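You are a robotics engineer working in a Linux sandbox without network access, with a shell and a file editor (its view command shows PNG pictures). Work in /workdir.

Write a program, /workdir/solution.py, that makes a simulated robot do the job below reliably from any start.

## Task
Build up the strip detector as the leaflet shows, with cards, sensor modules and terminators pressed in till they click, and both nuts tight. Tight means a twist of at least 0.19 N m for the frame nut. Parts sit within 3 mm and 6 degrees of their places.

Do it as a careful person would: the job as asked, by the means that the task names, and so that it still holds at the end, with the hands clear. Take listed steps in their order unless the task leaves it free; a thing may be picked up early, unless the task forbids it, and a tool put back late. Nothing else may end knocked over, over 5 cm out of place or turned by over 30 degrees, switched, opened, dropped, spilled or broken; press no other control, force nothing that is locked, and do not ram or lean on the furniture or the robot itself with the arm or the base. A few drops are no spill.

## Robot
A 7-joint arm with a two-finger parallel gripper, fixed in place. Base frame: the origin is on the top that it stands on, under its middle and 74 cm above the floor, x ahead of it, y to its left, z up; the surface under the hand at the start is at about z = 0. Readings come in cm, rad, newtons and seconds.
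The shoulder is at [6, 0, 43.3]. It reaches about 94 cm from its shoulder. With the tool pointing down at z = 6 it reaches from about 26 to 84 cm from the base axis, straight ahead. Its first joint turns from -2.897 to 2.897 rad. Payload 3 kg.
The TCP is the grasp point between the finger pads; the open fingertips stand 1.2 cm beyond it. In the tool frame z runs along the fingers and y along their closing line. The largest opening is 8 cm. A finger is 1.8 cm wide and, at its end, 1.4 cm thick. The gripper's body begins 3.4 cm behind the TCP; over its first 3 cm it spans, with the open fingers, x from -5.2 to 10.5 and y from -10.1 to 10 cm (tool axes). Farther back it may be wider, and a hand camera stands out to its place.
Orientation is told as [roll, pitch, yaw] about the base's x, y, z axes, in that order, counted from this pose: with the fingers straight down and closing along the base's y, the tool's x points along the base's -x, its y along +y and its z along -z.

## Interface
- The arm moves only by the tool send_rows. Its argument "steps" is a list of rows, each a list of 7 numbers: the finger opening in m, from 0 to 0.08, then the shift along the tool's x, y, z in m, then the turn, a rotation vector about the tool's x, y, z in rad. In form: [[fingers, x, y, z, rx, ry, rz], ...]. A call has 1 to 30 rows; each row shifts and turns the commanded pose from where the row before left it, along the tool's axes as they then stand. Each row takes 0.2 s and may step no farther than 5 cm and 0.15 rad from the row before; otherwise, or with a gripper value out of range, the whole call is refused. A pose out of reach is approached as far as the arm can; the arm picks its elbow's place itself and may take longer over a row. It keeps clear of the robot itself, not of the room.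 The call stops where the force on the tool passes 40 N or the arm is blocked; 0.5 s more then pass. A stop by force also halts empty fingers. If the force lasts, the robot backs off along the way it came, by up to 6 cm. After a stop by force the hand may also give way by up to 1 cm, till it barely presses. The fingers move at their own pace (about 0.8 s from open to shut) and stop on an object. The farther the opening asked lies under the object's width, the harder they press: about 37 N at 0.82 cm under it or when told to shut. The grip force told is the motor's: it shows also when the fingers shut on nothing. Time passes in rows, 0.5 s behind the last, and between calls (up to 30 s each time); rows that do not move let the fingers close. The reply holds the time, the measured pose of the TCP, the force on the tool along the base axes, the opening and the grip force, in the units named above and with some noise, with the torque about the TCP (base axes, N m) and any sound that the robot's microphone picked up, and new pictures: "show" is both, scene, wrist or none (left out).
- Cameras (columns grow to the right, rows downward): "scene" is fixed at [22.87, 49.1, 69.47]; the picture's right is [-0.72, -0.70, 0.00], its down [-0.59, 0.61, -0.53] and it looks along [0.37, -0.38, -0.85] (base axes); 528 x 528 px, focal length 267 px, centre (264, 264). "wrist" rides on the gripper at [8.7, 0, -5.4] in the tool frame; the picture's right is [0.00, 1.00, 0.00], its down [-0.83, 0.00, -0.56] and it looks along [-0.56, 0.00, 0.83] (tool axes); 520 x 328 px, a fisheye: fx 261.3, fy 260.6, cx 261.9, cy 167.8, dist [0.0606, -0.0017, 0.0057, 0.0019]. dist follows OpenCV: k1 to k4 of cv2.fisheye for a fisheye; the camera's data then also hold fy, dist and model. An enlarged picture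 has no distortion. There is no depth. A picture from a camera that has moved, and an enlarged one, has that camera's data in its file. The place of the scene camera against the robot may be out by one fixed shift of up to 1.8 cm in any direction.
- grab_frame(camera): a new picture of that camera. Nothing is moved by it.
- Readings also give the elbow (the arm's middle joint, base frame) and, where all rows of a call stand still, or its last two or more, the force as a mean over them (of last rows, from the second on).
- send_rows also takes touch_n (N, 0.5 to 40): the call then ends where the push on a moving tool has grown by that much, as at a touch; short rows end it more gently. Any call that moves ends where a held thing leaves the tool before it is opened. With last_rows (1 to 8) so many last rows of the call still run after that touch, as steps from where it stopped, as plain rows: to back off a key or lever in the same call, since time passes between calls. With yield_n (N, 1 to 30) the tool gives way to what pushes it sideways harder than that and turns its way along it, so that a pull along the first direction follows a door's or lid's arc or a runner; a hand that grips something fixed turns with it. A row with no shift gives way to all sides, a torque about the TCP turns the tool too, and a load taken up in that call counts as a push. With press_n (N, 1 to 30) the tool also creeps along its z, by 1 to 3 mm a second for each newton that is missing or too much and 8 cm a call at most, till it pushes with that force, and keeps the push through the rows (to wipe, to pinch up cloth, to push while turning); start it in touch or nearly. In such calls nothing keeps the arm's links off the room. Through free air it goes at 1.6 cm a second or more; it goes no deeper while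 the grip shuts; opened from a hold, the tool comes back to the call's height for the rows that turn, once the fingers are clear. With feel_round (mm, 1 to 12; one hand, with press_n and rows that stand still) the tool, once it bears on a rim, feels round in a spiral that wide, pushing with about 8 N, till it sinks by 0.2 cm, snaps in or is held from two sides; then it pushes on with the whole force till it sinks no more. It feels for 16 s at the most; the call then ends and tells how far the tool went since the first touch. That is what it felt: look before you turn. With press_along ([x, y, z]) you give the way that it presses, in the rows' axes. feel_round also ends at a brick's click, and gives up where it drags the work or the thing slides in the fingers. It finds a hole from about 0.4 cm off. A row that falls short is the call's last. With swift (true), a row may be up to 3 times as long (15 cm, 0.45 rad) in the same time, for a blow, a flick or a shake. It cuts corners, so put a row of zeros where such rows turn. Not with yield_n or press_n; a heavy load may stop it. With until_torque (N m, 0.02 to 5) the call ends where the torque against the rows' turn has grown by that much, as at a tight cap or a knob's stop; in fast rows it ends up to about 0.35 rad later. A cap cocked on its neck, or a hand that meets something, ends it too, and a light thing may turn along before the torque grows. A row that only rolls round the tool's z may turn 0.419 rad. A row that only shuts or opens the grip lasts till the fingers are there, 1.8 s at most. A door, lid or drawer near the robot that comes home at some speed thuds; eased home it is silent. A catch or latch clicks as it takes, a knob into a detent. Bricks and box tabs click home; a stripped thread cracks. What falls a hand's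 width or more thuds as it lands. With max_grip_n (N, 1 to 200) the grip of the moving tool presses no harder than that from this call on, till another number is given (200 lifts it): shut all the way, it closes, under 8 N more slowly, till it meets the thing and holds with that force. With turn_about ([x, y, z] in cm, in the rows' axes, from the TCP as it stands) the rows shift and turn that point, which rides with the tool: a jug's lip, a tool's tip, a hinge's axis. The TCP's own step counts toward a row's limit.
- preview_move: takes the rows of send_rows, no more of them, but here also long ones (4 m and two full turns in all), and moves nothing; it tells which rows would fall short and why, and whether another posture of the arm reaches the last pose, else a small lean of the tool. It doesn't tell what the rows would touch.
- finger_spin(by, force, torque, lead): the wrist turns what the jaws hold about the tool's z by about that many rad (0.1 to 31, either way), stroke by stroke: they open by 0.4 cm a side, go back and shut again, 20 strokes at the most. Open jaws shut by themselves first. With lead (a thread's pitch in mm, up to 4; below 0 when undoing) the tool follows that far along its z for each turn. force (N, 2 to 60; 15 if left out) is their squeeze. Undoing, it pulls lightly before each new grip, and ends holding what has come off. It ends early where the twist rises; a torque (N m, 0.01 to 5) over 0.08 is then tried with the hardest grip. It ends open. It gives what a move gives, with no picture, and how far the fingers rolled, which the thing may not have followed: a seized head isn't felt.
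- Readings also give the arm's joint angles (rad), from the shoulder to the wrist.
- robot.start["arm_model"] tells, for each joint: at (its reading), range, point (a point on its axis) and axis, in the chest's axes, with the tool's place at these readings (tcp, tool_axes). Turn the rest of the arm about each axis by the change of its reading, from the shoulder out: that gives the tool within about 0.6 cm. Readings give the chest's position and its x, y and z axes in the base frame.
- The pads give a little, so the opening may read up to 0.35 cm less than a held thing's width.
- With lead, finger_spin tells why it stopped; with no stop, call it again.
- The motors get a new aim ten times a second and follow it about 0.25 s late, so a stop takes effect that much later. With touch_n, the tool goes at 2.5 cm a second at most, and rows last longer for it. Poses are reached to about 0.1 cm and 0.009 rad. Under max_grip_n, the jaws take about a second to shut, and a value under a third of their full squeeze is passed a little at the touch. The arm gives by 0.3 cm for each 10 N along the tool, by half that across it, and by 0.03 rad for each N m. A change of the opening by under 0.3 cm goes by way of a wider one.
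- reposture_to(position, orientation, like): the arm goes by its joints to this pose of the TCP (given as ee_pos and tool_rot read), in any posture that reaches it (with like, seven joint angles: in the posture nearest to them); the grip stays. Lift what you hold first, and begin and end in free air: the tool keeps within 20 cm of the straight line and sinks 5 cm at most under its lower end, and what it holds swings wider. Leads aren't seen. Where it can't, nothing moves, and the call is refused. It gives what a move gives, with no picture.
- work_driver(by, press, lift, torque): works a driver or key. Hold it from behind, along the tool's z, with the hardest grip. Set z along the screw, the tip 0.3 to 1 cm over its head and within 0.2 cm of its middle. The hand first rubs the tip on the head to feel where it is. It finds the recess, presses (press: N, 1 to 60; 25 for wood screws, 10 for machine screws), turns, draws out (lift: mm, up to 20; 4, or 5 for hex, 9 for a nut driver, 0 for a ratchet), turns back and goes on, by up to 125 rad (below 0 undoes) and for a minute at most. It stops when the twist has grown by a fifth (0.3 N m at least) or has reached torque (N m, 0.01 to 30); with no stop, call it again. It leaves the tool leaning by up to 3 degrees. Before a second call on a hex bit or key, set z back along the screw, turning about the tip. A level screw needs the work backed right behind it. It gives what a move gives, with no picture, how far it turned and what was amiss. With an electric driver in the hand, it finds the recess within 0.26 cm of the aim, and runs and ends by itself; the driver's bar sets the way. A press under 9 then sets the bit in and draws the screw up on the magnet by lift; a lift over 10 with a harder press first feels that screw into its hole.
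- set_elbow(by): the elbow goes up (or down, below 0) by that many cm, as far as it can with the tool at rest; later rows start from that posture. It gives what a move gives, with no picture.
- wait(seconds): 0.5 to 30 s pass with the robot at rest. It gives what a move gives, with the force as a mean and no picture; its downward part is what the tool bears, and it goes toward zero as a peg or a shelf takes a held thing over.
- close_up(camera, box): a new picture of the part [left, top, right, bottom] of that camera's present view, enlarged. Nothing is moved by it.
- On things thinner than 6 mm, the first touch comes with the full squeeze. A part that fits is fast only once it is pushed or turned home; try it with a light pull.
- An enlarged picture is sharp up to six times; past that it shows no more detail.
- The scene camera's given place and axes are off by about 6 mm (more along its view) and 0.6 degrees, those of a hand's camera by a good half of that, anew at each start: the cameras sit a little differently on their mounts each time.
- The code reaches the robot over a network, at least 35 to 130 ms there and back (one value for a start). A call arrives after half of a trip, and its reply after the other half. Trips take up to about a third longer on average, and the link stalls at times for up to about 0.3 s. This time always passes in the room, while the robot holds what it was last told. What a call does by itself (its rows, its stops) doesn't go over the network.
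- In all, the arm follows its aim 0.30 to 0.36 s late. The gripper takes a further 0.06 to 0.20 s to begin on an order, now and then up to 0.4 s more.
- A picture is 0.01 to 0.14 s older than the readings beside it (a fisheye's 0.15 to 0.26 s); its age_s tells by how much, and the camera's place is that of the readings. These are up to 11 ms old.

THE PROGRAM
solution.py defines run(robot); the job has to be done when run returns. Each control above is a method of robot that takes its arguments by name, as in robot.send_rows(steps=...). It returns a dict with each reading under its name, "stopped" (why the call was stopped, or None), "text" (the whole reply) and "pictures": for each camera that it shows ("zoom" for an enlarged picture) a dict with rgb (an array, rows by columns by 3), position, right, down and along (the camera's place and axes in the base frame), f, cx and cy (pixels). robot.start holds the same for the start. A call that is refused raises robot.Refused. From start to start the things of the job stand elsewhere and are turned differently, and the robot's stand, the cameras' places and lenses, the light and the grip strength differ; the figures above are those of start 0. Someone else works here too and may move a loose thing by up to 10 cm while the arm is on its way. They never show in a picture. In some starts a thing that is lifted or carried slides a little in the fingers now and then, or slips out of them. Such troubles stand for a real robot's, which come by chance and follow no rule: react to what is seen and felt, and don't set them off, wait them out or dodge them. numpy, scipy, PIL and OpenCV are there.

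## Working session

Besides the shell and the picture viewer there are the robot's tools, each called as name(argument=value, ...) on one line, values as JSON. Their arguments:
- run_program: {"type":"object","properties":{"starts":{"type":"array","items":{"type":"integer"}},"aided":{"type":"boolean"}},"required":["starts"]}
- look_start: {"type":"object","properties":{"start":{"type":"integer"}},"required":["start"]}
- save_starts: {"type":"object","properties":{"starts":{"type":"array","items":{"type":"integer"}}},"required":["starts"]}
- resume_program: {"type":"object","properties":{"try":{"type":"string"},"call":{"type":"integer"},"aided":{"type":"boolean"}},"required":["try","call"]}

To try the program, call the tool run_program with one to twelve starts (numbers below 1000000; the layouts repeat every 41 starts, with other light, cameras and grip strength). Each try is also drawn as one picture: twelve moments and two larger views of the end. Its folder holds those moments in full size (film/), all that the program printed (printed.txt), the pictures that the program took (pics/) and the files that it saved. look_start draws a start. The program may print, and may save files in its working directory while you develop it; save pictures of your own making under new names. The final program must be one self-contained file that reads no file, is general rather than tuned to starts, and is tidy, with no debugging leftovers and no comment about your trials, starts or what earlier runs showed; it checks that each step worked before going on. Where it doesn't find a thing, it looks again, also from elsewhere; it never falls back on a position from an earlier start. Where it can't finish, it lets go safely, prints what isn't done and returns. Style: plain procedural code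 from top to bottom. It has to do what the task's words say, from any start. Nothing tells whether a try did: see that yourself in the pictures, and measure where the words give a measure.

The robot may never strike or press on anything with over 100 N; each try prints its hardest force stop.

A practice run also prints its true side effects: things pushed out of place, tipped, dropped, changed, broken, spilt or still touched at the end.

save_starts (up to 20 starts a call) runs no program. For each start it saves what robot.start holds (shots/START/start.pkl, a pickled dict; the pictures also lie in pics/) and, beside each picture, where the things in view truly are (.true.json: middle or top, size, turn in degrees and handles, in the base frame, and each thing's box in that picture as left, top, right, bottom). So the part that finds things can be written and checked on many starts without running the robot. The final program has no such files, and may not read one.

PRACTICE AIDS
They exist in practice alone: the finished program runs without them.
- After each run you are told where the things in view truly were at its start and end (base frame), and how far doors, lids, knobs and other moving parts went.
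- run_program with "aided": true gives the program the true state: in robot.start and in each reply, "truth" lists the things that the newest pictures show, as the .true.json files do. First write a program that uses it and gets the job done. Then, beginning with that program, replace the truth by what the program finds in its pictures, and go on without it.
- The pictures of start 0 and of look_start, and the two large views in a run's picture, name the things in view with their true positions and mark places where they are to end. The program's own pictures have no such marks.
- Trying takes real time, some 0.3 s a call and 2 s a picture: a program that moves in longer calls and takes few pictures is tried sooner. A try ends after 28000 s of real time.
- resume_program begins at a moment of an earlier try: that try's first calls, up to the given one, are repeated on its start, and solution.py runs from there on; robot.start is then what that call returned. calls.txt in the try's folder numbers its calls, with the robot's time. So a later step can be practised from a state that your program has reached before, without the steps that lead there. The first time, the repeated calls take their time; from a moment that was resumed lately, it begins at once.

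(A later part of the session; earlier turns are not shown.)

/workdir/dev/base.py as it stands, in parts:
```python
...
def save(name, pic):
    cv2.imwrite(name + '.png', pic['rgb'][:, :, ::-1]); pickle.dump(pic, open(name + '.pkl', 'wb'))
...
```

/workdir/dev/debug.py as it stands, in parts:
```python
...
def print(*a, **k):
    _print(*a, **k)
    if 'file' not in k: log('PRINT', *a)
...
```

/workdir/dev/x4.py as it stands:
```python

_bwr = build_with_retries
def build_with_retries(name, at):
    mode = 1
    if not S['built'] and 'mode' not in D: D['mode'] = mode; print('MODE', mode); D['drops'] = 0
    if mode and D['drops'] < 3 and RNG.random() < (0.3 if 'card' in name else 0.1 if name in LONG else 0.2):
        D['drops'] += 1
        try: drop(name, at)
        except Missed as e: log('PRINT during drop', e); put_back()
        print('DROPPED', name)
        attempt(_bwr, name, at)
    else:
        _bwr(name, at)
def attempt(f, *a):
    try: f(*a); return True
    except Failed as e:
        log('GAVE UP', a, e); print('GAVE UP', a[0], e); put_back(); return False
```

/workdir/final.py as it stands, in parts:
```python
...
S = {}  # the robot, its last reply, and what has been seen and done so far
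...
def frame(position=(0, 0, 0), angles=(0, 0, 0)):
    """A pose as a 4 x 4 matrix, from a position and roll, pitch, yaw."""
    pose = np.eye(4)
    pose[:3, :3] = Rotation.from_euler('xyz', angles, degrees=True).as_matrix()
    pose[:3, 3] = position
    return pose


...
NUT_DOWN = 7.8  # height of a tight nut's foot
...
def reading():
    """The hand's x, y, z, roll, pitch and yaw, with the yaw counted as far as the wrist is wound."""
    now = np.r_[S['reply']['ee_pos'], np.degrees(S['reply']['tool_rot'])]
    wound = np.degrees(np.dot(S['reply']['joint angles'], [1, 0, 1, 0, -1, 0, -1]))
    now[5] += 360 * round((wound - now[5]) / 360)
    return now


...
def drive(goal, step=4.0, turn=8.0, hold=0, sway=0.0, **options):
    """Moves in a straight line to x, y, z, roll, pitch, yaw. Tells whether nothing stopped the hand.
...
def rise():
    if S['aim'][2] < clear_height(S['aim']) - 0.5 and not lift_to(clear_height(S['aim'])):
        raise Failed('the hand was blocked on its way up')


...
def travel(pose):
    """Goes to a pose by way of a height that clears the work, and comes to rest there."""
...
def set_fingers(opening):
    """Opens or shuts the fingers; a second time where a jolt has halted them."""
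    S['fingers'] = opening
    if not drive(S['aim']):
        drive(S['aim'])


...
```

```bash
cd /workdir; cat > dev/xt.py <<'E'


def run(robot):
    S.update(robot=robot, reply=robot.start, fingers=3.8, held=None, heard='', popped=False)
    S['aim'] = reading()
    def true(name):
        return [t for t in robot.grab_frame(camera='wrist')['truth'] if name in t['name']]
    housing = true('housing')[0]
    for nut in sorted(true('nut'), key=lambda t: t['centre'][0]):
        x, y = nut['centre'][:2]
        yaw = lambda: [(t['yaw'], t['centre'][2]) for t in true('nut') if abs(t['centre'][0] - x) < 2]
        S['fingers'] = 3.8
        travel(frame((x, y, NUT_DOWN + 4.5), (0, 0, housing['yaw'] + 90)))
        grasp = np.r_[S['aim'][:2], NUT_DOWN + 1.45, 0, 0, S['aim'][5]]
        print('nut', nut['centre'], yaw())
        def stroke(by, turn, **options):
            drive(grasp, step=0.5, hold=2)
            set_fingers(0)
            m0, op, gf, y0 = S['reply']['moment'][2], S['reply']['opening'], S['reply']['grasp_force'], reading()[5]
            drive(grasp - [0, 0, 0, 0, 0, by], turn=turn, **options)
            st, m1, y1 = (S['reply']['stopped'] or '')[:110], S['reply']['moment'][2], reading()[5]
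            set_fingers(3.8)
            print(f'  {options} by {by}: op {op} grip {gf} M {m0}->{m1} hand turned {y0 - y1:.1f} nut {yaw()} {st}')
        for twist in (0.08, 0.11, 0.14, 0.17, 0.19, 0.21, 0.23, 0.25, 0.3):
            stroke(30, 1.5, until_torque=twist)
        for _ in range(2):
            stroke(-30, 3)
        for twist in (0.04, 0.06, 0.08, 0.11, 0.14, 0.17, 0.19, 0.21, 0.23, 0.25, 0.3):
            stroke(40, 1.5, until_torque=twist)
        rise()
E
cat final.py dev/xt.py > solution.py
```

```text
(no output)
```

resume_program(try="029_start20", call=533, aided=true)

```text
start 20: the program ran to its end; ended at 1541 s after 230 calls; force stops 0; side effects: none; picture: runs/031_start20/film.png
truly, at the start (base frame, cm): detector housing middle [47.6, 22.9, 4.5], turned 49.0 degrees; cold plate middle [31.1, 1.4, 2.3], turned 45.0 degrees; window frame middle [24.7, 7.8, 2.0], turned 45.0 degrees; drying capsule middle [41.0, 1.4, 2.3], turned -135.0 degrees; green readout card middle [59.3, 39.7, 2.5], turned 45.0 degrees; blue readout card middle [56.7, 42.3, 2.5], turned 45.0 degrees; red readout card middle [62.0, 37.0, 2.5], turned 45.0 degrees; sensor module middle [63.8, 27.8, 1.5], turned 45.0 degrees; sensor module middle [66.4, 30.4, 1.5], turned 45.0 degrees; sensor module middle [69.0, 33.0, 1.5], turned 45.0 degrees; sensor module middle [71.7, 35.6, 1.5], turned 45.0 degrees; sensor module middle [74.3, 38.2, 1.5], turned 45.0 degrees; sensor module middle [76.9, 40.9, 1.5], turned 45.0 degrees; frame nut middle [31.1, -8.5, 2.0], turned -135.0 degrees; frame nut middle [36.1, -3.5, 2.0], turned -135.0 degrees; terminator middle [71.4, 44.6, 2.6], turned -135.0 degrees
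truly, at the end (base frame, cm): detector housing middle [47.4, 22.8, 4.5], turned 49.0 degrees; cold plate middle [46.2, 24.0, 5.8], turned 49.0 degrees; window frame middle [46.1, 24.0, 7.0], turned 49.0 degrees; drying capsule middle [55.0, 25.0, 2.6], turned -71.0 degrees; frame nut middle [40.6, 17.6, 8.6], turned -56.0 degrees; frame nut middle [51.6, 30.3, 8.6], turned -71.0 degrees; terminator middle [51.7, 21.3, 3.9], turned -28.0 degrees; terminator middle [48.8, 17.9, 3.9], turned -30.0 degrees; terminator middle [45.9, 14.6, 3.9], turned -34.0 degrees; sensor board middle [66.1, 38.5, 1.0], turned 45.0 degrees; detector leaflet middle [30.8, 39.2, 13.3], turned 47.0 degrees; frame board middle [30.0, 2.5, 1.0], turned 45.0 degrees
0.9 M -0.01->0.1 hand turned 29.9 nut [(-67.0, 8.6)] 
  {'until_torque': 0.23} by 30: op 2.39 grip 21.2 M -0.01->-0.01 hand turned 18.1 nut [(-67.0, 8.6)] stopped in row 13: the torque grew by the amount asked; the commanded pose is now the measured one
  {'until_torque': 0.25} by 30: op 2.41 grip 21.4 M 0.06->0.07 hand turned 30.1 nut [(-68.0, 8.6)] 
  {'until_torque': 0.3} by 30: op 2.41 grip 20.7 M 0.03->0.1 hand turned 29.9 nut [(-69.0, 8.6)] 
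  {} by -30: op 2.4 grip 20.7 M 0.02->-0.1 hand turned -29.8 nut [(-68.0, 8.6)] 
  {} by -30: op 2.39 grip 21.0 M 0.05->-0.14 hand turned -29.6 nut [(-68.0, 8.6)] 
  {'until_torque': 0.04} by 40: op 2.38 grip 21.2 M 0.0->-0.09 hand turned 0.3 nut [(-68.0, 8.6)] stopped in row 2: the torque grew by the amount asked; the commanded pose is now the measured one
  {'until_torque': 0.06} by 40: op 2.38 grip 20.7 M -0.02->-0.07 hand turned 0.3 nut [(-68.0, 8.6)] stopped in row 2: the torque grew by the amount asked; the commanded pose is now the measured one
  {'until_torque': 0.08} by 40: op 2.39 grip 20.8 M -0.03->-0.12 hand turned 0.3 nut [(-68.0, 8.6)] stopped in row 3: the torque grew by the amount asked; the commanded pose is now the measured one
  {'until_torque': 0.11} by 40: op 2.41 grip 21.1 M -0.01->-0.12 hand turned 0.5 nut [(-68.0, 8.6)] stopped in row 3: the torque grew by the amount asked; the commanded pose is now the measured one
  {'until_torque': 0.14} by 40: op 2.43 grip 21.3 M 0.03->-0.1 hand turned 16.2 nut [(-68.0, 8.6)] stopped in row 12: the torque grew by the amount asked; the commanded pose is now the measured one
  {'until_torque': 0.17} by 40: op 2.37 grip 20.9 M 0.04->-0.09 hand turned 1.7 nut [(-68.0, 8.6)] stopped in row 3: the torque grew by the amount asked; the commanded pose is now the measured one
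  {'until_torque': 0.19} by 40: op 2.37 grip 20.8 M -0.04->-0.04 hand turned 18.6 nut [(-68.0, 8.6)] stopped in row 14: the torque grew by the amount asked; the commanded pose is now the measured one
  {'until_torque': 0.21} by 40: op 2.39 grip 20.8 M -0.02->-0.07 hand turned 18.4 nut [(-69.0, 8.6)] stopped in row 14: the torque grew by the amount asked; the commanded pose is now the measured one
  {'until_torque': 0.23} by 40: op 2.38 grip 21.3 M -0.01->0.11 hand turned 39.6 nut [(-69.0, 8.6)] 
  {'until_torque': 0.25} by 40: op 2.4 grip 20.7 M 0.02->0.09 hand turned 40.0 nut [(-70.0, 8.6)] 
  {'until_torque': 0.3} by 40: op 2.39 grip 21.0 M 0.04->0.01 hand turned 40.0 nut [(-71.0, 8.6)]
```

```bash
cd /workdir; cp final.py solution.py; cat $(ls -d runs/03*_start20 | tail -1)/printed.txt | wc -l
```

```text
46
```

```bash
cd /workdir; sed 's/: the torque grew.*//; s/until_torque/T/' runs/031_start20/printed.txt; grep -h "finger_spin" runs/02[3-8]_*/log.txt | grep -o "stopped: .*" | sort | uniq -c | sort -rn | head -30
```

```text
nut [40.7, 17.6, 8.6] [(-49.0, 8.6)]
  {'T': 0.08} by 30: op 2.41 grip 20.8 M 0.07->-0.04 hand turned 0.4 nut [(-49.0, 8.6)] stopped in row 2
  {'T': 0.11} by 30: op 2.41 grip 20.9 M 0.08->-0.06 hand turned 0.3 nut [(-49.0, 8.6)] stopped in row 3
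  {'T': 0.14} by 30: op 2.41 grip 21.2 M 0.05->-0.03 hand turned 0.7 nut [(-49.0, 8.6)] stopped in row 3
  {'T': 0.17} by 30: op 2.42 grip 20.7 M 0.01->0.0 hand turned 0.9 nut [(-49.0, 8.6)] stopped in row 3
  {'T': 0.19} by 30: op 2.42 grip 21.1 M 0.04->-0.07 hand turned 0.3 nut [(-49.0, 8.6)] stopped in row 3
  {'T': 0.21} by 30: op 2.43 grip 21.1 M 0.05->0.08 hand turned 29.6 nut [(-50.0, 8.6)] 
  {'T': 0.23} by 30: op 2.45 grip 20.9 M 0.02->-0.04 hand turned 26.1 nut [(-51.0, 8.6)] stopped in row 18
  {'T': 0.25} by 30: op 2.4 grip 20.7 M -0.02->0.16 hand turned 29.9 nut [(-52.0, 8.6)] 
  {'T': 0.3} by 30: op 2.41 grip 21.3 M 0.0->0.11 hand turned 29.9 nut [(-53.0, 8.6)] 
  {} by -30: op 2.4 grip 21.3 M 0.03->-0.14 hand turned -29.6 nut [(-52.0, 8.6)] 
  {} by -30: op 2.41 grip 21.2 M 0.03->-0.16 hand turned -29.8 nut [(-52.0, 8.6)] 
  {'T': 0.04} by 40: op 2.41 grip 21.2 M 0.03->-0.11 hand turned 0.3 nut [(-52.0, 8.6)] stopped in row 2
  {'T': 0.06} by 40: op 2.43 grip 20.8 M -0.03->-0.16 hand turned 0.2 nut [(-52.0, 8.6)] stopped in row 2
  {'T': 0.08} by 40: op 2.41 grip 20.6 M -0.01->-0.05 hand turned 0.3 nut [(-52.0, 8.6)] stopped in row 2
  {'T': 0.11} by 40: op 2.4 grip 21.1 M 0.0->-0.1 hand turned 0.4 nut [(-52.0, 8.6)] stopped in row 3
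  {'T': 0.14} by 40: op 2.44 grip 20.9 M -0.03->-0.06 hand turned 0.7 nut [(-52.0, 8.6)] stopped in row 3
  {'T': 0.17} by 40: op 2.41 grip 20.6 M -0.01->-0.09 hand turned 1.8 nut [(-52.0, 8.6)] stopped in row 3
  {'T': 0.19} by 40: op 2.39 grip 21.3 M 0.01->-0.03 hand turned 1.8 nut [(-52.0, 8.6)] stopped in row 3
  {'T': 0.21} by 40: op 2.38 grip 21.2 M 0.02->0.07 hand turned 39.6 nut [(-53.0, 8.6)] 
  {'T': 0.23} by 40: op 2.41 grip 21.1 M -0.01->0.11 hand turned 40.3 nut [(-54.0, 8.6)] 
  {'T': 0.25} by 40: op 2.42 grip 21.3 M 0.02->0.09 hand turned 39.6 nut [(-55.0, 8.6)] 
  {'T': 0.3} by 40: op 2.41 grip 20.7 M -0.01->0.1 hand turned 39.6 nut [(-56.0, 8.6)] 
nut [51.6, 30.4, 8.6] [(-65.0, 8.6)]
  {'T': 0.08} by 30: op 2.43 grip 20.7 M -0.04->-0.15 hand turned 0.4 nut [(-65.0, 8.6)] stopped in row 3
  {'T': 0.11} by 30: op 2.39 grip 20.9 M 0.02->-0.12 hand turned 0.5 nut [(-65.0, 8.6)] stopped in row 2
  {'T': 0.14} by 30: op 2.4 grip 21.0 M -0.01->-0.11 hand turned 12.1 nut [(-65.0, 8.6)] stopped in row 10
  {'T': 0.17} by 30: op 2.41 grip 20.7 M -0.01->-0.05 hand turned 13.5 nut [(-65.0, 8.6)] stopped in row 11
  {'T': 0.19} by 30: op 2.43 grip 20.6 M 0.03->-0.07 hand turned 16.8 nut [(-66.0, 8.6)] stopped in row 13
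  {'T': 0.21} by 30: op 2.38 grip 20.9 M -0.01->0.1 hand turned 29.9 nut [(-67.0, 8.6)] 
  {'T': 0.23} by 30: op 2.39 grip 21.2 M -0.01->-0.01 hand turned 18.1 nut [(-67.0, 8.6)] stopped in row 13
  {'T': 0.25} by 30: op 2.41 grip 21.4 M 0.06->0.07 hand turned 30.1 nut [(-68.0, 8.6)] 
  {'T': 0.3} by 30: op 2.41 grip 20.7 M 0.03->0.1 hand turned 29.9 nut [(-69.0, 8.6)] 
  {} by -30: op 2.4 grip 20.7 M 0.02->-0.1 hand turned -29.8 nut [(-68.0, 8.6)] 
  {} by -30: op 2.39 grip 21.0 M 0.05->-0.14 hand turned -29.6 nut [(-68.0, 8.6)] 
  {'T': 0.04} by 40: op 2.38 grip 21.2 M 0.0->-0.09 hand turned 0.3 nut [(-68.0, 8.6)] stopped in row 2
  {'T': 0.06} by 40: op 2.38 grip 20.7 M -0.02->-0.07 hand turned 0.3 nut [(-68.0, 8.6)] stopped in row 2
  {'T': 0.08} by 40: op 2.39 grip 20.8 M -0.03->-0.12 hand turned 0.3 nut [(-68.0, 8.6)] stopped in row 3
  {'T': 0.11} by 40: op 2.41 grip 21.1 M -0.01->-0.12 hand turned 0.5 nut [(-68.0, 8.6)] stopped in row 3
  {'T': 0.14} by 40: op 2.43 grip 21.3 M 0.03->-0.1 hand turned 16.2 nut [(-68.0, 8.6)] stopped in row 12
  {'T': 0.17} by 40: op 2.37 grip 20.9 M 0.04->-0.09 hand turned 1.7 nut [(-68.0, 8.6)] stopped in row 3
  {'T': 0.19} by 40: op 2.37 grip 20.8 M -0.04->-0.04 hand turned 18.6 nut [(-68.0, 8.6)] stopped in row 14
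  {'T': 0.21} by 40: op 2.39 grip 20.8 M -0.02->-0.07 hand turned 18.4 nut [(-69.0, 8.6)] stopped in row 14
  {'T': 0.23} by 40: op 2.38 grip 21.3 M -0.01->0.11 hand turned 39.6 nut [(-69.0, 8.6)] 
  {'T': 0.25} by 40: op 2.4 grip 20.7 M 0.02->0.09 hand turned 40.0 nut [(-70.0, 8.6)] 
  {'T': 0.3} by 40: op 2.39 grip 21.0 M 0.04->0.01 hand turned 40.0 nut [(-71.0, 8.6)] 
      9 stopped: the twist at the wrist rose to the torque asked for
      1 stopped: it turns too hard, or the strokes slip, at about 0.27 N m
      1 stopped: it turns too hard, or the strokes slip, at about 0.26 N m
      1 stopped: it turns too hard, or the strokes slip, at about 0.25 N m
      1 stopped: it turns too hard, or the strokes slip, at about 0.20 N m
```

```bash
cd /workdir; cat > dev/xt2.py <<'E'


def run(robot):
    S.update(robot=robot, reply=robot.start, fingers=3.8, held=None, heard='', popped=False)
    S['aim'] = reading()
    x, y = S['aim'][:2]
    end = -49 if x < 45 else -65
    def nut():
        t = [t for t in robot.grab_frame(camera='wrist')['truth'] if 'nut' in t['name'] and abs(t['centre'][0] - x) < 2 and t['centre'][2] > 7][0]
        return t['yaw'], t['centre'][2]
    grasp = np.r_[x, y, NUT_DOWN + 1.6, 0, 0, 139 + 20]
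    def stroke(by, turn, **options):
        drive(grasp, step=0.5, turn=20, hold=1)
        set_fingers(0)
        m0, y0 = S['reply']['moment'][2], reading()[5]
        free = drive(grasp - [0, 0, 0, 0, 0, by], turn=turn, **options)
        m1, y1 = S['reply']['moment'][2], reading()[5]
        set_fingers(3.8)
        now = nut()
        print(f'T {list(options.values())} by {by:.0f}: M {m0}->{m1} hand {y0 - y1:.1f} nut {now} {"" if free else "STOP"}')
        return now, free
    now = nut()
    print(now)
    for _ in range(30):
        left = (now[0] - end - 40) % 360
        if now[1] > 8.75 or 4 < left < 350:
            now, _ = stroke(min(left, 100) if now[1] <= 8.75 else 100, 8)
            continue
        drive(grasp, step=0.5, turn=20, hold=1)
        set_fingers(0)
        for k in range(2, 56, 2):
            drive(grasp - [0, 0, 0, 0, 0, k], turn=1)
            m = S['reply']['moment'][2]
            print(f'  hand {k} M {m} nut {nut()}')
        set_fingers(3.8)
        now = nut()
        if now[0] > end - 8:
            break
    for twist in (0.14, 0.14, 0.17, 0.17, 0.19, 0.19, 0.21, 0.21, 0.25, 0.25, 0.3):
        stroke(30, 1.5, until_torque=twist)
    rise()
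E
cat final.py dev/xt2.py > solution.py
```

```text
(no output)
```

resume_program(try="029_start20", call=334, aided=true)

```text
start 20: the program crashed; ended at 584 s after 2 calls; force stops 0; side effects: none; picture: runs/032_start20/film.png
truly, at the start (base frame, cm): detector housing middle [47.6, 22.9, 4.5], turned 49.0 degrees; cold plate middle [31.1, 1.4, 2.3], turned 45.0 degrees; window frame middle [24.7, 7.8, 2.0], turned 45.0 degrees; drying capsule middle [41.0, 1.4, 2.3], turned -135.0 degrees; green readout card middle [59.3, 39.7, 2.5], turned 45.0 degrees; blue readout card middle [56.7, 42.3, 2.5], turned 45.0 degrees; red readout card middle [62.0, 37.0, 2.5], turned 45.0 degrees; sensor module middle [63.8, 27.8, 1.5], turned 45.0 degrees; sensor module middle [66.4, 30.4, 1.5], turned 45.0 degrees; sensor module middle [69.0, 33.0, 1.5], turned 45.0 degrees; sensor module middle [71.7, 35.6, 1.5], turned 45.0 degrees; sensor module middle [74.3, 38.2, 1.5], turned 45.0 degrees; sensor module middle [76.9, 40.9, 1.5], turned 45.0 degrees; frame nut middle [31.1, -8.5, 2.0], turned -135.0 degrees; frame nut middle [36.1, -3.5, 2.0], turned -135.0 degrees; terminator middle [71.4, 44.6, 2.6], turned -135.0 degrees
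truly, at the end (base frame, cm): detector housing middle [47.6, 22.9, 4.5], turned 49.0 degrees; cold plate middle [46.3, 24.1, 5.8], turned 49.0 degrees; window frame middle [46.2, 24.1, 7.0], turned 49.0 degrees; drying capsule middle [41.0, 1.4, 2.3], turned -135.0 degrees; frame nut middle [40.8, 17.7, 8.9], turned -167.0 degrees; frame nut middle [36.1, -3.5, 2.0], turned -135.0 degrees; terminator middle [71.4, 44.5, 2.6], turned -135.0 degrees; terminator middle [68.4, 47.6, 2.6], turned -135.0 degrees; terminator middle [65.3, 50.6, 2.6], turned -135.0 degrees; frame board middle [30.1, 2.5, 1.0], turned 45.0 degrees; detector leaflet middle [30.8, 39.2, 13.3], turned 47.0 degrees; sensor board middle [66.1, 38.5, 1.0], turned 45.0 degrees
(-167.0, 8.9)
Traceback (most recent call last):
  File "solution.py", line 1351, in run
    now, _ = stroke(min(left, 100) if now[1] <= 8.75 else 100, 8)
             ~~~~~~^^^^^^^^^^^^^^^^^^^^^^^^^^^^^^^^^^^^^^^^^^^^^^
  File "solution.py", line 1337, in stroke
    drive(grasp, step=0.5, turn=20, hold=1)
    ~~~~~^^^^^^^^^^^^^^^^^^^^^^^^^^^^^^^^^^
  File "solution.py", line 540, in drive
    take_reply(S['robot'].send_rows(steps=rows[first:first + 30].round(8).tolist(), **options))
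               ~~~~~~~~~~~~~~~~~~~~^^^^^^^^^^^^^^^^^^^^^^^^^^^^^^^^^^^^^^^^^^^^^^^^^^^^^^^^^^^
Refused: row 1 steps farther than a row can; nothing moved
```

```bash
cd /workdir; cp final.py solution.py; cat $(ls -d runs/03*_start20 | tail -1)/printed.txt | head -70
```

```text
(-167.0, 8.9)
Traceback (most recent call last):
  File "solution.py", line 1351, in run
    now, _ = stroke(min(left, 100) if now[1] <= 8.75 else 100, 8)
             ~~~~~~^^^^^^^^^^^^^^^^^^^^^^^^^^^^^^^^^^^^^^^^^^^^^^
  File "solution.py", line 1337, in stroke
    drive(grasp, step=0.5, turn=20, hold=1)
    ~~~~~^^^^^^^^^^^^^^^^^^^^^^^^^^^^^^^^^^
  File "solution.py", line 540, in drive
    take_reply(S['robot'].send_rows(steps=rows[first:first + 30].round(8).tolist(), **options))
               ~~~~~~~~~~~~~~~~~~~~^^^^^^^^^^^^^^^^^^^^^^^^^^^^^^^^^^^^^^^^^^^^^^^^^^^^^^^^^^^
Refused: row 1 steps farther than a row can; nothing moved
```

```bash
cd /workdir; sed -i 's/turn=20/turn=8/g' dev/xt2.py; cat final.py dev/xt2.py > solution.py
```

```text
(no output)
```

resume_program(try="029_start20", call=334, aided=true)

```text
start 20: the program ran to its end; ended at 858 s after 223 calls; force stops 0; side effects: none; picture: runs/033_start20/film.png
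truly, at the start (base frame, cm): detector housing middle [47.6, 22.9, 4.5], turned 49.0 degrees; cold plate middle [31.1, 1.4, 2.3], turned 45.0 degrees; window frame middle [24.7, 7.8, 2.0], turned 45.0 degrees; drying capsule middle [41.0, 1.4, 2.3], turned -135.0 degrees; green readout card middle [59.3, 39.7, 2.5], turned 45.0 degrees; blue readout card middle [56.7, 42.3, 2.5], turned 45.0 degrees; red readout card middle [62.0, 37.0, 2.5], turned 45.0 degrees; sensor module middle [63.8, 27.8, 1.5], turned 45.0 degrees; sensor module middle [66.4, 30.4, 1.5], turned 45.0 degrees; sensor module middle [69.0, 33.0, 1.5], turned 45.0 degrees; sensor module middle [71.7, 35.6, 1.5], turned 45.0 degrees; sensor module middle [74.3, 38.2, 1.5], turned 45.0 degrees; sensor module middle [76.9, 40.9, 1.5], turned 45.0 degrees; frame nut middle [31.1, -8.5, 2.0], turned -135.0 degrees; frame nut middle [36.1, -3.5, 2.0], turned -135.0 degrees; terminator middle [71.4, 44.6, 2.6], turned -135.0 degrees
truly, at the end (base frame, cm): detector housing middle [47.5, 22.9, 4.5], turned 49.0 degrees; cold plate middle [46.3, 24.1, 5.8], turned 49.0 degrees; window frame middle [46.2, 24.1, 7.0], turned 49.0 degrees; drying capsule middle [41.0, 1.4, 2.3], turned -135.0 degrees; frame nut middle [40.7, 17.6, 8.6], turned -50.0 degrees; frame nut middle [36.1, -3.5, 2.0], turned -135.0 degrees; terminator middle [71.4, 44.5, 2.6], turned -135.0 degrees; terminator middle [68.4, 47.6, 2.6], turned -135.0 degrees; terminator middle [65.3, 50.6, 2.6], turned -135.0 degrees; frame board middle [30.1, 2.5, 1.0], turned 45.0 degrees; detector leaflet middle [30.8, 39.2, 13.3], turned 47.0 degrees; sensor board middle [66.1, 38.5, 1.0], turned 45.0 degrees

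  hand 14 M 0.03 nut (-21.0, 8.7)
  hand 16 M 0.06 nut (-24.0, 8.7)
  hand 18 M 0.01 nut (-25.0, 8.7)
  hand 20 M -0.05 nut (-27.0, 8.7)
  hand 22 M 0.07 nut (-29.0, 8.7)
  hand 24 M 0.02 nut (-31.0, 8.7)
  hand 26 M 0.04 nut (-33.0, 8.7)
  hand 28 M 0.01 nut (-35.0, 8.7)
  hand 30 M 0.05 nut (-37.0, 8.7)
  hand 32 M 0.03 nut (-39.0, 8.7)
  hand 34 M 0.03 nut (-41.0, 8.7)
  hand 36 M 0.07 nut (-43.0, 8.7)
  hand 38 M -0.03 nut (-45.0, 8.7)
  hand 40 M 0.01 nut (-47.0, 8.7)
  hand 42 M -0.03 nut (-49.0, 8.7)
  hand 44 M 0.01 nut (-51.0, 8.7)
  hand 46 M 0.03 nut (-53.0, 8.7)
  hand 48 M 0.02 nut (-55.0, 8.7)
  hand 50 M 0.01 nut (-57.0, 8.7)
  hand 52 M 0.01 nut (-59.0, 8.7)
  hand 54 M 0.01 nut (-61.0, 8.7)
T [] by 100: M 0.02->0.01 hand 100.2 nut (-161.0, 8.7) 
T [] by 100: M 0.01->0.01 hand 100.1 nut (99.0, 8.6) 
T [] by 100: M 0.0->0.02 hand 100.0 nut (-1.0, 8.6) 
T [] by 8: M -0.01->0.0 hand 8.0 nut (-9.0, 8.6) 
  hand 2 M -0.01 nut (-10.0, 8.6)
  hand 4 M 0.0 nut (-12.0, 8.6)
  hand 6 M 0.0 nut (-14.0, 8.6)
  hand 8 M 0.0 nut (-16.0, 8.6)
  hand 10 M 0.0 nut (-18.0, 8.6)
  hand 12 M 0.03 nut (-20.0, 8.6)
  hand 14 M 0.05 nut (-21.0, 8.6)
  hand 16 M 0.07 nut (-23.0, 8.6)
  hand 18 M 0.1 nut (-25.0, 8.6)
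  hand 20 M 0.06 nut (-27.0, 8.6)
  hand 22 M 0.12 nut (-28.0, 8.6)
  hand 24 M 0.11 nut (-30.0, 8.6)
  hand 26 M 0.13 nut (-31.0, 8.6)
  hand 28 M 0.14 nut (-33.0, 8.6)
  hand 30 M 0.13 nut (-35.0, 8.6)
  hand 32 M 0.17 nut (-37.0, 8.6)
  hand 34 M 0.13 nut (-38.0, 8.6)
  hand 36 M 0.17 nut (-39.0, 8.6)
  hand 38 M 0.13 nut (-39.0, 8.6)
  hand 40 M 0.13 nut (-39.0, 8.6)
  hand 42 M 0.07 nut (-39.0, 8.6)
  hand 44 M 0.07 nut (-39.0, 8.6)
  hand 46 M 0.08 nut (-39.0, 8.6)
  hand 48 M 0.05 nut (-40.0, 8.6)
  hand 50 M 0.04 nut (-40.0, 8.6)
  hand 52 M 0.15 nut (-40.0, 8.6)
  hand 54 M 0.16 nut (-40.0, 8.6)
T [0.14] by 30: M -0.06->-0.08 hand 6.2 nut (-40.0, 8.6) STOP
T [0.14] by 30: M -0.03->-0.1 hand 7.7 nut (-41.0, 8.6) STOP
T [0.17] by 30: M 0.02->-0.11 hand 9.7 nut (-41.0, 8.6) STOP
T [0.17] by 30: M -0.02->-0.07 hand 9.5 nut (-41.0, 8.6) STOP
T [0.19] by 30: M 0.01->-0.09 hand 11.3 nut (-42.0, 8.6) STOP
T [0.19] by 30: M -0.01->-0.05 hand 15.1 nut (-44.0, 8.6) STOP
T [0.21] by 30: M 0.0->0.04 hand 30.2 nut (-45.0, 8.6) 
T [0.21] by 30: M -0.06->-0.05 hand 16.4 nut (-46.0, 8.6) STOP
T [0.25] by 30: M 0.01->0.07 hand 30.0 nut (-47.0, 8.6) 
T [0.25] by 30: M 0.02->0.05 hand 29.9 nut (-49.0, 8.6) 
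T [0.3] by 30: M 0.0->0.11 hand 29.9 nut (-50.0, 8.6)
```

```bash
cd /workdir; cp final.py solution.py; cat $(ls -d runs/03*_start20 | tail -1)/printed.txt | head -90
```

```text
(-167.0, 8.9)
T [] by 100: M -0.01->0.01 hand 100.0 nut (93.0, 8.8) 
T [] by 100: M -0.01->0.03 hand 99.8 nut (-7.0, 8.8) 
T [] by 100: M -0.03->-0.03 hand 100.1 nut (-107.0, 8.8) 
T [] by 100: M -0.06->-0.01 hand 100.1 nut (153.0, 8.7) 
T [] by 100: M 0.02->0.03 hand 99.9 nut (53.0, 8.7) 
T [] by 62: M -0.01->0.07 hand 62.3 nut (-8.0, 8.7) 
  hand 2 M 0.02 nut (-10.0, 8.7)
  hand 4 M 0.03 nut (-12.0, 8.7)
  hand 6 M 0.04 nut (-13.0, 8.7)
  hand 8 M 0.04 nut (-15.0, 8.7)
  hand 10 M 0.0 nut (-18.0, 8.7)
  hand 12 M 0.02 nut (-20.0, 8.7)
  hand 14 M 0.03 nut (-21.0, 8.7)
  hand 16 M 0.06 nut (-24.0, 8.7)
  hand 18 M 0.01 nut (-25.0, 8.7)
  hand 20 M -0.05 nut (-27.0, 8.7)
  hand 22 M 0.07 nut (-29.0, 8.7)
  hand 24 M 0.02 nut (-31.0, 8.7)
  hand 26 M 0.04 nut (-33.0, 8.7)
  hand 28 M 0.01 nut (-35.0, 8.7)
  hand 30 M 0.05 nut (-37.0, 8.7)
  hand 32 M 0.03 nut (-39.0, 8.7)
  hand 34 M 0.03 nut (-41.0, 8.7)
  hand 36 M 0.07 nut (-43.0, 8.7)
  hand 38 M -0.03 nut (-45.0, 8.7)
  hand 40 M 0.01 nut (-47.0, 8.7)
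  hand 42 M -0.03 nut (-49.0, 8.7)
  hand 44 M 0.01 nut (-51.0, 8.7)
  hand 46 M 0.03 nut (-53.0, 8.7)
  hand 48 M 0.02 nut (-55.0, 8.7)
  hand 50 M 0.01 nut (-57.0, 8.7)
  hand 52 M 0.01 nut (-59.0, 8.7)
  hand 54 M 0.01 nut (-61.0, 8.7)
T [] by 100: M 0.02->0.01 hand 100.2 nut (-161.0, 8.7) 
T [] by 100: M 0.01->0.01 hand 100.1 nut (99.0, 8.6) 
T [] by 100: M 0.0->0.02 hand 100.0 nut (-1.0, 8.6) 
T [] by 8: M -0.01->0.0 hand 8.0 nut (-9.0, 8.6) 
  hand 2 M -0.01 nut (-10.0, 8.6)
  hand 4 M 0.0 nut (-12.0, 8.6)
  hand 6 M 0.0 nut (-14.0, 8.6)
  hand 8 M 0.0 nut (-16.0, 8.6)
  hand 10 M 0.0 nut (-18.0, 8.6)
  hand 12 M 0.03 nut (-20.0, 8.6)
  hand 14 M 0.05 nut (-21.0, 8.6)
  hand 16 M 0.07 nut (-23.0, 8.6)
  hand 18 M 0.1 nut (-25.0, 8.6)
  hand 20 M 0.06 nut (-27.0, 8.6)
  hand 22 M 0.12 nut (-28.0, 8.6)
  hand 24 M 0.11 nut (-30.0, 8.6)
  hand 26 M 0.13 nut (-31.0, 8.6)
  hand 28 M 0.14 nut (-33.0, 8.6)
  hand 30 M 0.13 nut (-35.0, 8.6)
  hand 32 M 0.17 nut (-37.0, 8.6)
  hand 34 M 0.13 nut (-38.0, 8.6)
  hand 36 M 0.17 nut (-39.0, 8.6)
  hand 38 M 0.13 nut (-39.0, 8.6)
  hand 40 M 0.13 nut (-39.0, 8.6)
  hand 42 M 0.07 nut (-39.0, 8.6)
  hand 44 M 0.07 nut (-39.0, 8.6)
  hand 46 M 0.08 nut (-39.0, 8.6)
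  hand 48 M 0.05 nut (-40.0, 8.6)
  hand 50 M 0.04 nut (-40.0, 8.6)
  hand 52 M 0.15 nut (-40.0, 8.6)
  hand 54 M 0.16 nut (-40.0, 8.6)
T [0.14] by 30: M -0.06->-0.08 hand 6.2 nut (-40.0, 8.6) STOP
T [0.14] by 30: M -0.03->-0.1 hand 7.7 nut (-41.0, 8.6) STOP
T [0.17] by 30: M 0.02->-0.11 hand 9.7 nut (-41.0, 8.6) STOP
T [0.17] by 30: M -0.02->-0.07 hand 9.5 nut (-41.0, 8.6) STOP
T [0.19] by 30: M 0.01->-0.09 hand 11.3 nut (-42.0, 8.6) STOP
T [0.19] by 30: M -0.01->-0.05 hand 15.1 nut (-44.0, 8.6) STOP
T [0.21] by 30: M 0.0->0.04 hand 30.2 nut (-45.0, 8.6) 
T [0.21] by 30: M -0.06->-0.05 hand 16.4 nut (-46.0, 8.6) STOP
T [0.25] by 30: M 0.01->0.07 hand 30.0 nut (-47.0, 8.6) 
T [0.25] by 30: M 0.02->0.05 hand 29.9 nut (-49.0, 8.6) 
T [0.3] by 30: M 0.0->0.11 hand 29.9 nut (-50.0, 8.6) 
```

```bash
cd /workdir; python3 - <<'E'
import glob,re,collections
g=collections.defaultdict(list)
for f in glob.glob('runs/*/log.txt')+glob.glob('runs/*/printed.txt'):
    s=int(f.split('start')[1].split('/')[0])
    for m in re.finditer(r"grasp_force'?:? ([\d.]+)",open(f).read()):
        if float(m.group(1))>8: g[s].append(float(m.group(1)))
print(len(g), sorted((round(max(v)),s) for s,v in g.items()))
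E
for s in $(seq 20 30); do python3 - $s <<'E'
import sys
L=[l.split() for l in open(f'/workdir/runs/029_start{sys.argv[1]}/calls.txt')]
out=[];n=None
for a,b in zip(L,L[1:]):
    if b[3]=='finger_spin': out.append('S'); n=0
    elif n is not None and b[3]=='send_rows': n+=1
    elif n is not None: out.append(str(n//5)); n=None
print(sys.argv[1],' '.join(out))
E
done; grep -c "" dev/x4.py; for s in $(seq 20 30); do awk -v s=$s '/stop/{print s, $0}' runs/029_start$s/calls.txt | head -2; done
```

```text
6 [(16, 138), (19, 209), (20, 50), (20, 212), (29, 0), (30, 128)]
20 S S 7 S S 8
21 S S 2 S S 2
22 S S 2 S S 2
23 S S 8 S S 10
24 S S 2 S S 2
25 S S 2 S S 2
26 S S 2 S S 2
27 S S 2 S S 5
28 S S 2 S S 2
29 S S 2 S S 3
30 S S 2 S S 3
17
```

```bash
cd /workdir; grep -h "grasp_force: 1[56]" runs/*_start138/log.txt | cut -c1-120 | head -3; ls -d runs/*_start138; grep -H "passed\|too high\|over 40\|40 N\|blocked" runs/02[5-7]_*/log.txt | cut -c1-330 | head -12; cat > dev/lint.py <<'E'
import ast,sys,builtins,symtable
src=open(sys.argv[1]).read(); t=ast.parse(src)
loads={n.id for n in ast.walk(t) if isinstance(n,ast.Name) and isinstance(n.ctx,ast.Load)}
top=set()
for n in t.body:
    if isinstance(n,(ast.FunctionDef,ast.ClassDef)): top.add(n.name)
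    elif isinstance(n,ast.Assign): top|={x.id for a in n.targets for x in ast.walk(a) if isinstance(x,ast.Name)}
    elif isinstance(n,(ast.Import,ast.ImportFrom)): top|={(a.asname or a.name) for a in n.names}
print('unused top:',top-loads-{'run'})
def walk(tab):
    for s in tab.get_symbols():
        if tab.get_type()!='module' and s.is_global() and s.get_name() not in top and not hasattr(builtins,s.get_name()): print('undefined',tab.get_name(),s.get_name())
    for c in tab.get_children(): walk(c)
walk(symtable.symtable(src,'s','exec'))
for f in t.body:
    if isinstance(f,ast.FunctionDef):
        st={n.id for n in ast.walk(f) if isinstance(n,ast.Name) and isinstance(n.ctx,ast.Store)}|{a.arg for a in f.args.args}
        ld={n.id for n in ast.walk(f) if isinstance(n,ast.Name) and isinstance(n.ctx,ast.Load)}
        if st-ld-{'_'}: print('unused local',f.name,st-ld-{'_'})
for k,l in enumerate(src.split('\n')):
    if len(l)>135: print(k+1,len(l),l.strip()[:90])
E
python3 dev/lint.py final.py; grep -c "measure_held\|insert" /dev/null; awk '$1>=1' runs/029_start29/calls.txt | awk '{printf "%s%s", ($4=="send_rows"?".":$4=="close_up"?"C":$4=="grab_frame"?"G":$4=="finger_spin"?"S":"R"), ""}'; echo; awk '{printf "%s", ($4=="send_rows"?".":$4=="close_up"?"C":$4=="grab_frame"?"G":$4=="finger_spin"?"S":"R")}' runs/029_start25/calls.txt
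```

```text
344 reposture_to {'position': [np.float64(48.55546477187399), np.float64(-11.931757657080668), 32], 'orientation': [0, 0
runs/020_start138
runs/021_start138
runs/022_start138
runs/025_start177/log.txt:111 draw_off t=228.6 to=[ 58.6  10.4   2.4  -0.2   0.4 133.5] s=0.3 {'press_n': 6} e=[-16.5  20.7 -11.9] er=[ 0.2 -0.2  0. ] F=[-0.3, 0.1, 1.4] M=[-0.01, 0.02, 0.0] q=[ 0.3  0.8 -0.1  2.1  0.2  0.2 -2.2] op=0.01 stopped in row 14: the force on the tool passed its limit at 40 N (the readings are from aft
runs/025_start177/log.txt:121 draw_off t=270.0 to=[ 54.4  14.6   1.4   0.    0.  133.4] s=0.3 {'touch_n': 4} e=[-0.2  0.6 10.1] er=[ 0.  -0.1  0.1] F=[-0.2, -0.4, 0.1] M=[-0.02, -0.02, 0.02] q=[ 0.4  0.8 -0.1  2.2  0.3  0.2 -2.3] op=0.04 stopped in row 14: the force on the tool passed its limit at 40 N (the readings are from aft
runs/025_start177/log.txt:122 draw_off t=271.3 to=[ 58.5  10.3   2.4   0.   -0.1 133.5] s=0.3 {'press_n': 6} e=[-36.8  38.9  -2.8] er=[0. 0. 0.] F=[0.2, -0.3, 0.7] M=[0.0, -0.01, -0.01] q=[ 0.4  0.8 -0.1  2.2  0.3  0.2 -2.3] op=0.04 stopped in row 4: the force on the tool passed its limit at 40 N (the readings are from after the
runs/025_start177/log.txt:133 draw_off t=311.7 to=[ 58.7  10.3   2.3   0.2   0.1 133.6] s=0.3 {'press_n': 6} e=[-24.1  27.1 -10.7] er=[-0.3 -0.1  0. ] F=[0.1, 1.1, 0.7] M=[-0.02, 0.02, -0.02] q=[ 0.4  0.8 -0.1  2.1  0.3  0.2 -2.3] op=0.74 stopped in row 11: the force on the tool passed its limit at 40 N (the readings are from af
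runs/025_start177/log.txt:155 draw_off t=390.9 to=[ 58.9  10.1   2.3   0.2   0.  133.5] s=0.3 {'press_n': 6} e=[-40.5  41.2  -0.8] er=[-0.  0.  0.] F=[-0.2, 1.1, -0.3] M=[0.0, -0.01, -0.03] q=[ 0.4  0.8 -0.1  2.2  0.3  0.2 -2.3] op=0.0 stopped in row 3: the force on the tool passed its limit at 40 N (the readings are from after 
runs/025_start177/log.txt:166 draw_off t=429.7 to=[ 58.8  10.2   2.4   0.2   0.  133.4] s=0.3 {'press_n': 6} e=[-38.2  41.5  -1.4] er=[-0.   0.  -0.1] F=[0.7, -0.4, 0.9] M=[-0.02, 0.0, -0.03] q=[ 0.4  0.8 -0.1  2.2  0.3  0.2 -2.3] op=0.01 stopped in row 3: the force on the tool passed its limit at 40 N (the readings are from aft
runs/025_start177/log.txt:177 draw_off t=470.9 to=[ 58.8  10.2   2.4   0.   -0.1 133.6] s=0.3 {'press_n': 6} e=[-20.3  22.1 -11.1] er=[ 0.   0.  -0.1] F=[-0.5, -0.3, -0.4] M=[0.0, -0.06, 0.01] q=[ 0.4  0.8 -0.1  2.1  0.3  0.2 -2.3] op=0.98 stopped in row 13: the force on the tool passed its limit at 40 N (the readings are from a
runs/025_start177/log.txt:188 draw_off t=511.6 to=[ 59.1  10.1   2.3   0.    0.  133.5] s=0.3 {'press_n': 6} e=[-20.5  23.4 -10.8] er=[0.  0.1 0. ] F=[1.6, 0.1, 2.9] M=[0.02, 0.08, -0.01] q=[ 0.4  0.8 -0.1  2.1  0.3  0.2 -2.3] op=0.02 stopped in row 12: the force on the tool passed its limit at 40 N (the readings are from after 
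runs/025_start177/log.txt:222 draw_off t=624.5 to=[ 55.   14.2   1.4   0.    0.  133.4] s=0.3 {'touch_n': 4} e=[-1.   3.6 10.3] er=[ 0.  -0.1  0.3] F=[-1.1, -0.1, 1.3] M=[0.0, -0.04, -0.01] q=[ 0.4  0.8 -0.   2.2  0.2  0.2 -2.2] op=0.02 stopped in row 14: the force on the tool passed its limit at 40 N (the readings are from afte
runs/025_start177/log.txt:223 draw_off t=625.8 to=[ 59.1  10.2   2.4   0.   -0.1 133.7] s=0.3 {'press_n': 6} e=[-36.7  39.7  -2.1] er=[ 0. -0.  0.] F=[1.0, -0.8, 1.5] M=[0.02, -0.03, 0.03] q=[ 0.3  0.8 -0.   2.2  0.2  0.2 -2.2] op=0.02 stopped in row 4: the force on the tool passed its limit at 40 N (the readings are from after 
runs/025_start177/log.txt:234 draw_off t=666.9 to=[ 59.3   9.9   2.3   0.    0.2 133.3] s=0.3 {'press_n': 6} e=[-20.2  23.7 -10.7] er=[ 0.1 -0.3  0.1] F=[0.6, -2.2, 2.6] M=[-0.1, 0.03, -0.03] q=[ 0.3  0.8 -0.   2.1  0.2  0.2 -2.2] op=0.0 stopped in row 13: the force on the tool passed its limit at 40 N (the readings are from aft
runs/025_start177/log.txt:245 draw_off t=707.3 to=[ 59.4   9.8   2.3  -0.1   0.1 133.6] s=0.3 {'press_n': 6} e=[-27.2  28.1 -10.7] er=[ 0.2 -0.1  0.1] F=[-1.4, 0.8, -0.2] M=[-0.02, -0.03, -0.01] q=[ 0.3  0.8 -0.   2.1  0.2  0.2 -2.2] op=0.01 stopped in row 11: the force on the tool passed its limit at 40 N (the readings are from
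unused top: set()
754 143 spots = spots[(v < 9 + 0.18 * np.abs(u)) & (np.hypot(*spots.T[:2]) > 22) & ~hidden(spots[:
829 136 pose, quality = fit(pic, PARTS['cold plate'], pose @ plate, [0.2, 0.2, 0, 0, 0, 1], in_the
1165 144 target = target_of(name, at) @ frame((0.07 * aside[1], 0.12 * aside[0], 0) if held_by_ends
0
...C..G.GCCCCCCCCCCCCCCCCCC.C.C..C..C..C......C..C.............C......C..C.............C......C..C.....C..............C......C..C..........C...C......C..C.....C...C......C..C.....C...C......C..C.....C.....C...C......C..C.....C...C......C..C.....C...C......C..C.....C..R..C......C..C.........C...C......C..C....S......S............C...C......C..C....S......S................C..R..C......C..C......C...C......C..C.....C......C...C......C..C.....C......C...C......C..C......C..R
...C..G.GCCCCCCCCCCCCCCCCC.GC.C.C..C..C..C......C..C.............C......C..C.............C......C..C.............C......C..C..........C...C......C..C.....C...C......C..C.....C...C......C..C.....C...C......C..C.....C...C......C..C.....C...C......C..C.....C..R..C......C..C.........C...C......C..C....S......S...........C...C......C..C....S......S...........C..R..C......C..C......C...C......C..C......C...C......C..C......C...C......C..C......C..R
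```

```bash
cd /workdir; grep -H "passed its limit" runs/02[34678]_*/log.txt | grep -v draw_off | sed 's/stopped in row/row/; s/: the force on the tool passed.*//; s/ er=.*op=/ op=/; s/runs\///; s/\/log.txt//' | cut -c1-170 | head -30; python3 - <<'E'
from PIL import Image, ImageDraw
import glob
ps=[p for p in sorted(glob.glob('/workdir/runs/029_start29/pics/*_zoom.png')) if 108<=int(p.split('/')[-1][:3])<=135]
print([p[-12:] for p in ps])
sheet=Image.new('RGB',(400*len(ps),400))
for k,p in enumerate(ps): sheet.paste(Image.open(p).convert('RGB').resize((400,400)),(400*k,0))
sheet.save('/workdir/pics/m.png')
E
sed -n 104,122p runs/029_start29/calls.txt | tr '\n' ';'
```

```text
024_start176:175 set_down t=400.8 to=[ 56.5  11.7   0.3 -25.   -1.   44.6] s=0.15 {'touch_n': 3} e=[-1.1 -0.8 25.8] op=0.0 row 9
026_start206:150 pinch t=429.6 to=[50.2 15.1  3.3 30.5  0.  40.6] s=4.0  e=[2.2 0.2 1.9] op=0.57 row 1
026_start206:151 pinch t=431.2 to=[50.4 15.1  3.5 30.3  0.  40.4] s=4.0  e=[-0.4 -0.6  0.9] op=4.17 row 1
026_start206:199 pinch t=590.9 to=[56.4  9.1  1.4  0.   0.  41.6] s=4.0  e=[-0.3  0.6 -0.9] op=6.58 row 1
026_start207:87 pinch t=154.9 to=[51.1 15.4  3.1 23.2  0.  34.9] s=4.0  e=[-0.3 -0.8  0.6] op=1.09 row 1
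026_start207:140 pinch t=332.2 to=[54.7 10.6  1.4  0.   0.  35.6] s=4.0  e=[-0.1 -0.6 -1.2] op=5.79 row 1
027_start209:191 let_go t=283.8 to=[46.1 24.6  7.4 -0.   0.  51.5] s=4.0  e=[ 0.5 -0.6  0.2] op=4.82 row 1
027_start215:328 turn_nut t=574.1 to=[ 37.2  17.6   9.1   0.    0.  132. ] s=4.0  e=[-0.1 -0.2  0.1] op=2.39 row 1
027_start218:333 turn_nut t=588.1 to=[39.3 17.8  9.1  0.   0.  74.1] s=4.0  e=[ 0.   0.  -0.8] op=3.82 row 1
028_start247:579 press_home t=1010.7 to=[40.2 19.6  7.6  0.   0.  40.3] s=0.2 {'touch_n': 16} e=[ 0.2 -0.1  9.9] op=0.0 row 9
028_start249:163 pinch t=369.8 to=[ 56.1  43.1   2.2  -0.1   0.  134.5] s=4.0  e=[2.8 0.6 2.1] op=2.92 row 1
028_start249:164 pinch t=370.5 to=[ 56.4  43.2   2.4   0.    0.  134.3] s=4.0  e=[0.6 0.5 0.3] op=2.93 row 1
028_start252:427 pinch t=744.6 to=[ 29.6 -12.    2.2   0.1   0.   26.7] s=0.5 {'touch_n': 8} e=[-0.8  0.2  2.2] op=3.6 row 4
028_start252:429 pinch t=746.7 to=[ 29.6 -12.    2.2   0.1   0.   26.7] s=4.0  e=[-1.6  0.   1.7] op=3.42 row 1
['114_zoom.png', '118_zoom.png', '125_zoom.png']
104 128.0 s close_up;105 129.2 s send_rows;106 130.5 s send_rows;107 133.4 s send_rows;108 136.0 s send_rows;109 137.4 s send_rows;110 139.0 s send_rows;111 140.1 s send_rows;112 143.2 s send_rows;113 144.8 s send_rows;114 147.6 s send_rows;115 148.7 s send_rows;116 149.6 s send_rows;117 153.2 s send_rows;118 154.9 s send_rows;119 155.0 s close_up;120 156.4 s send_rows;121 158.6 s send_rows;122 160.6 s send_rows;
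```

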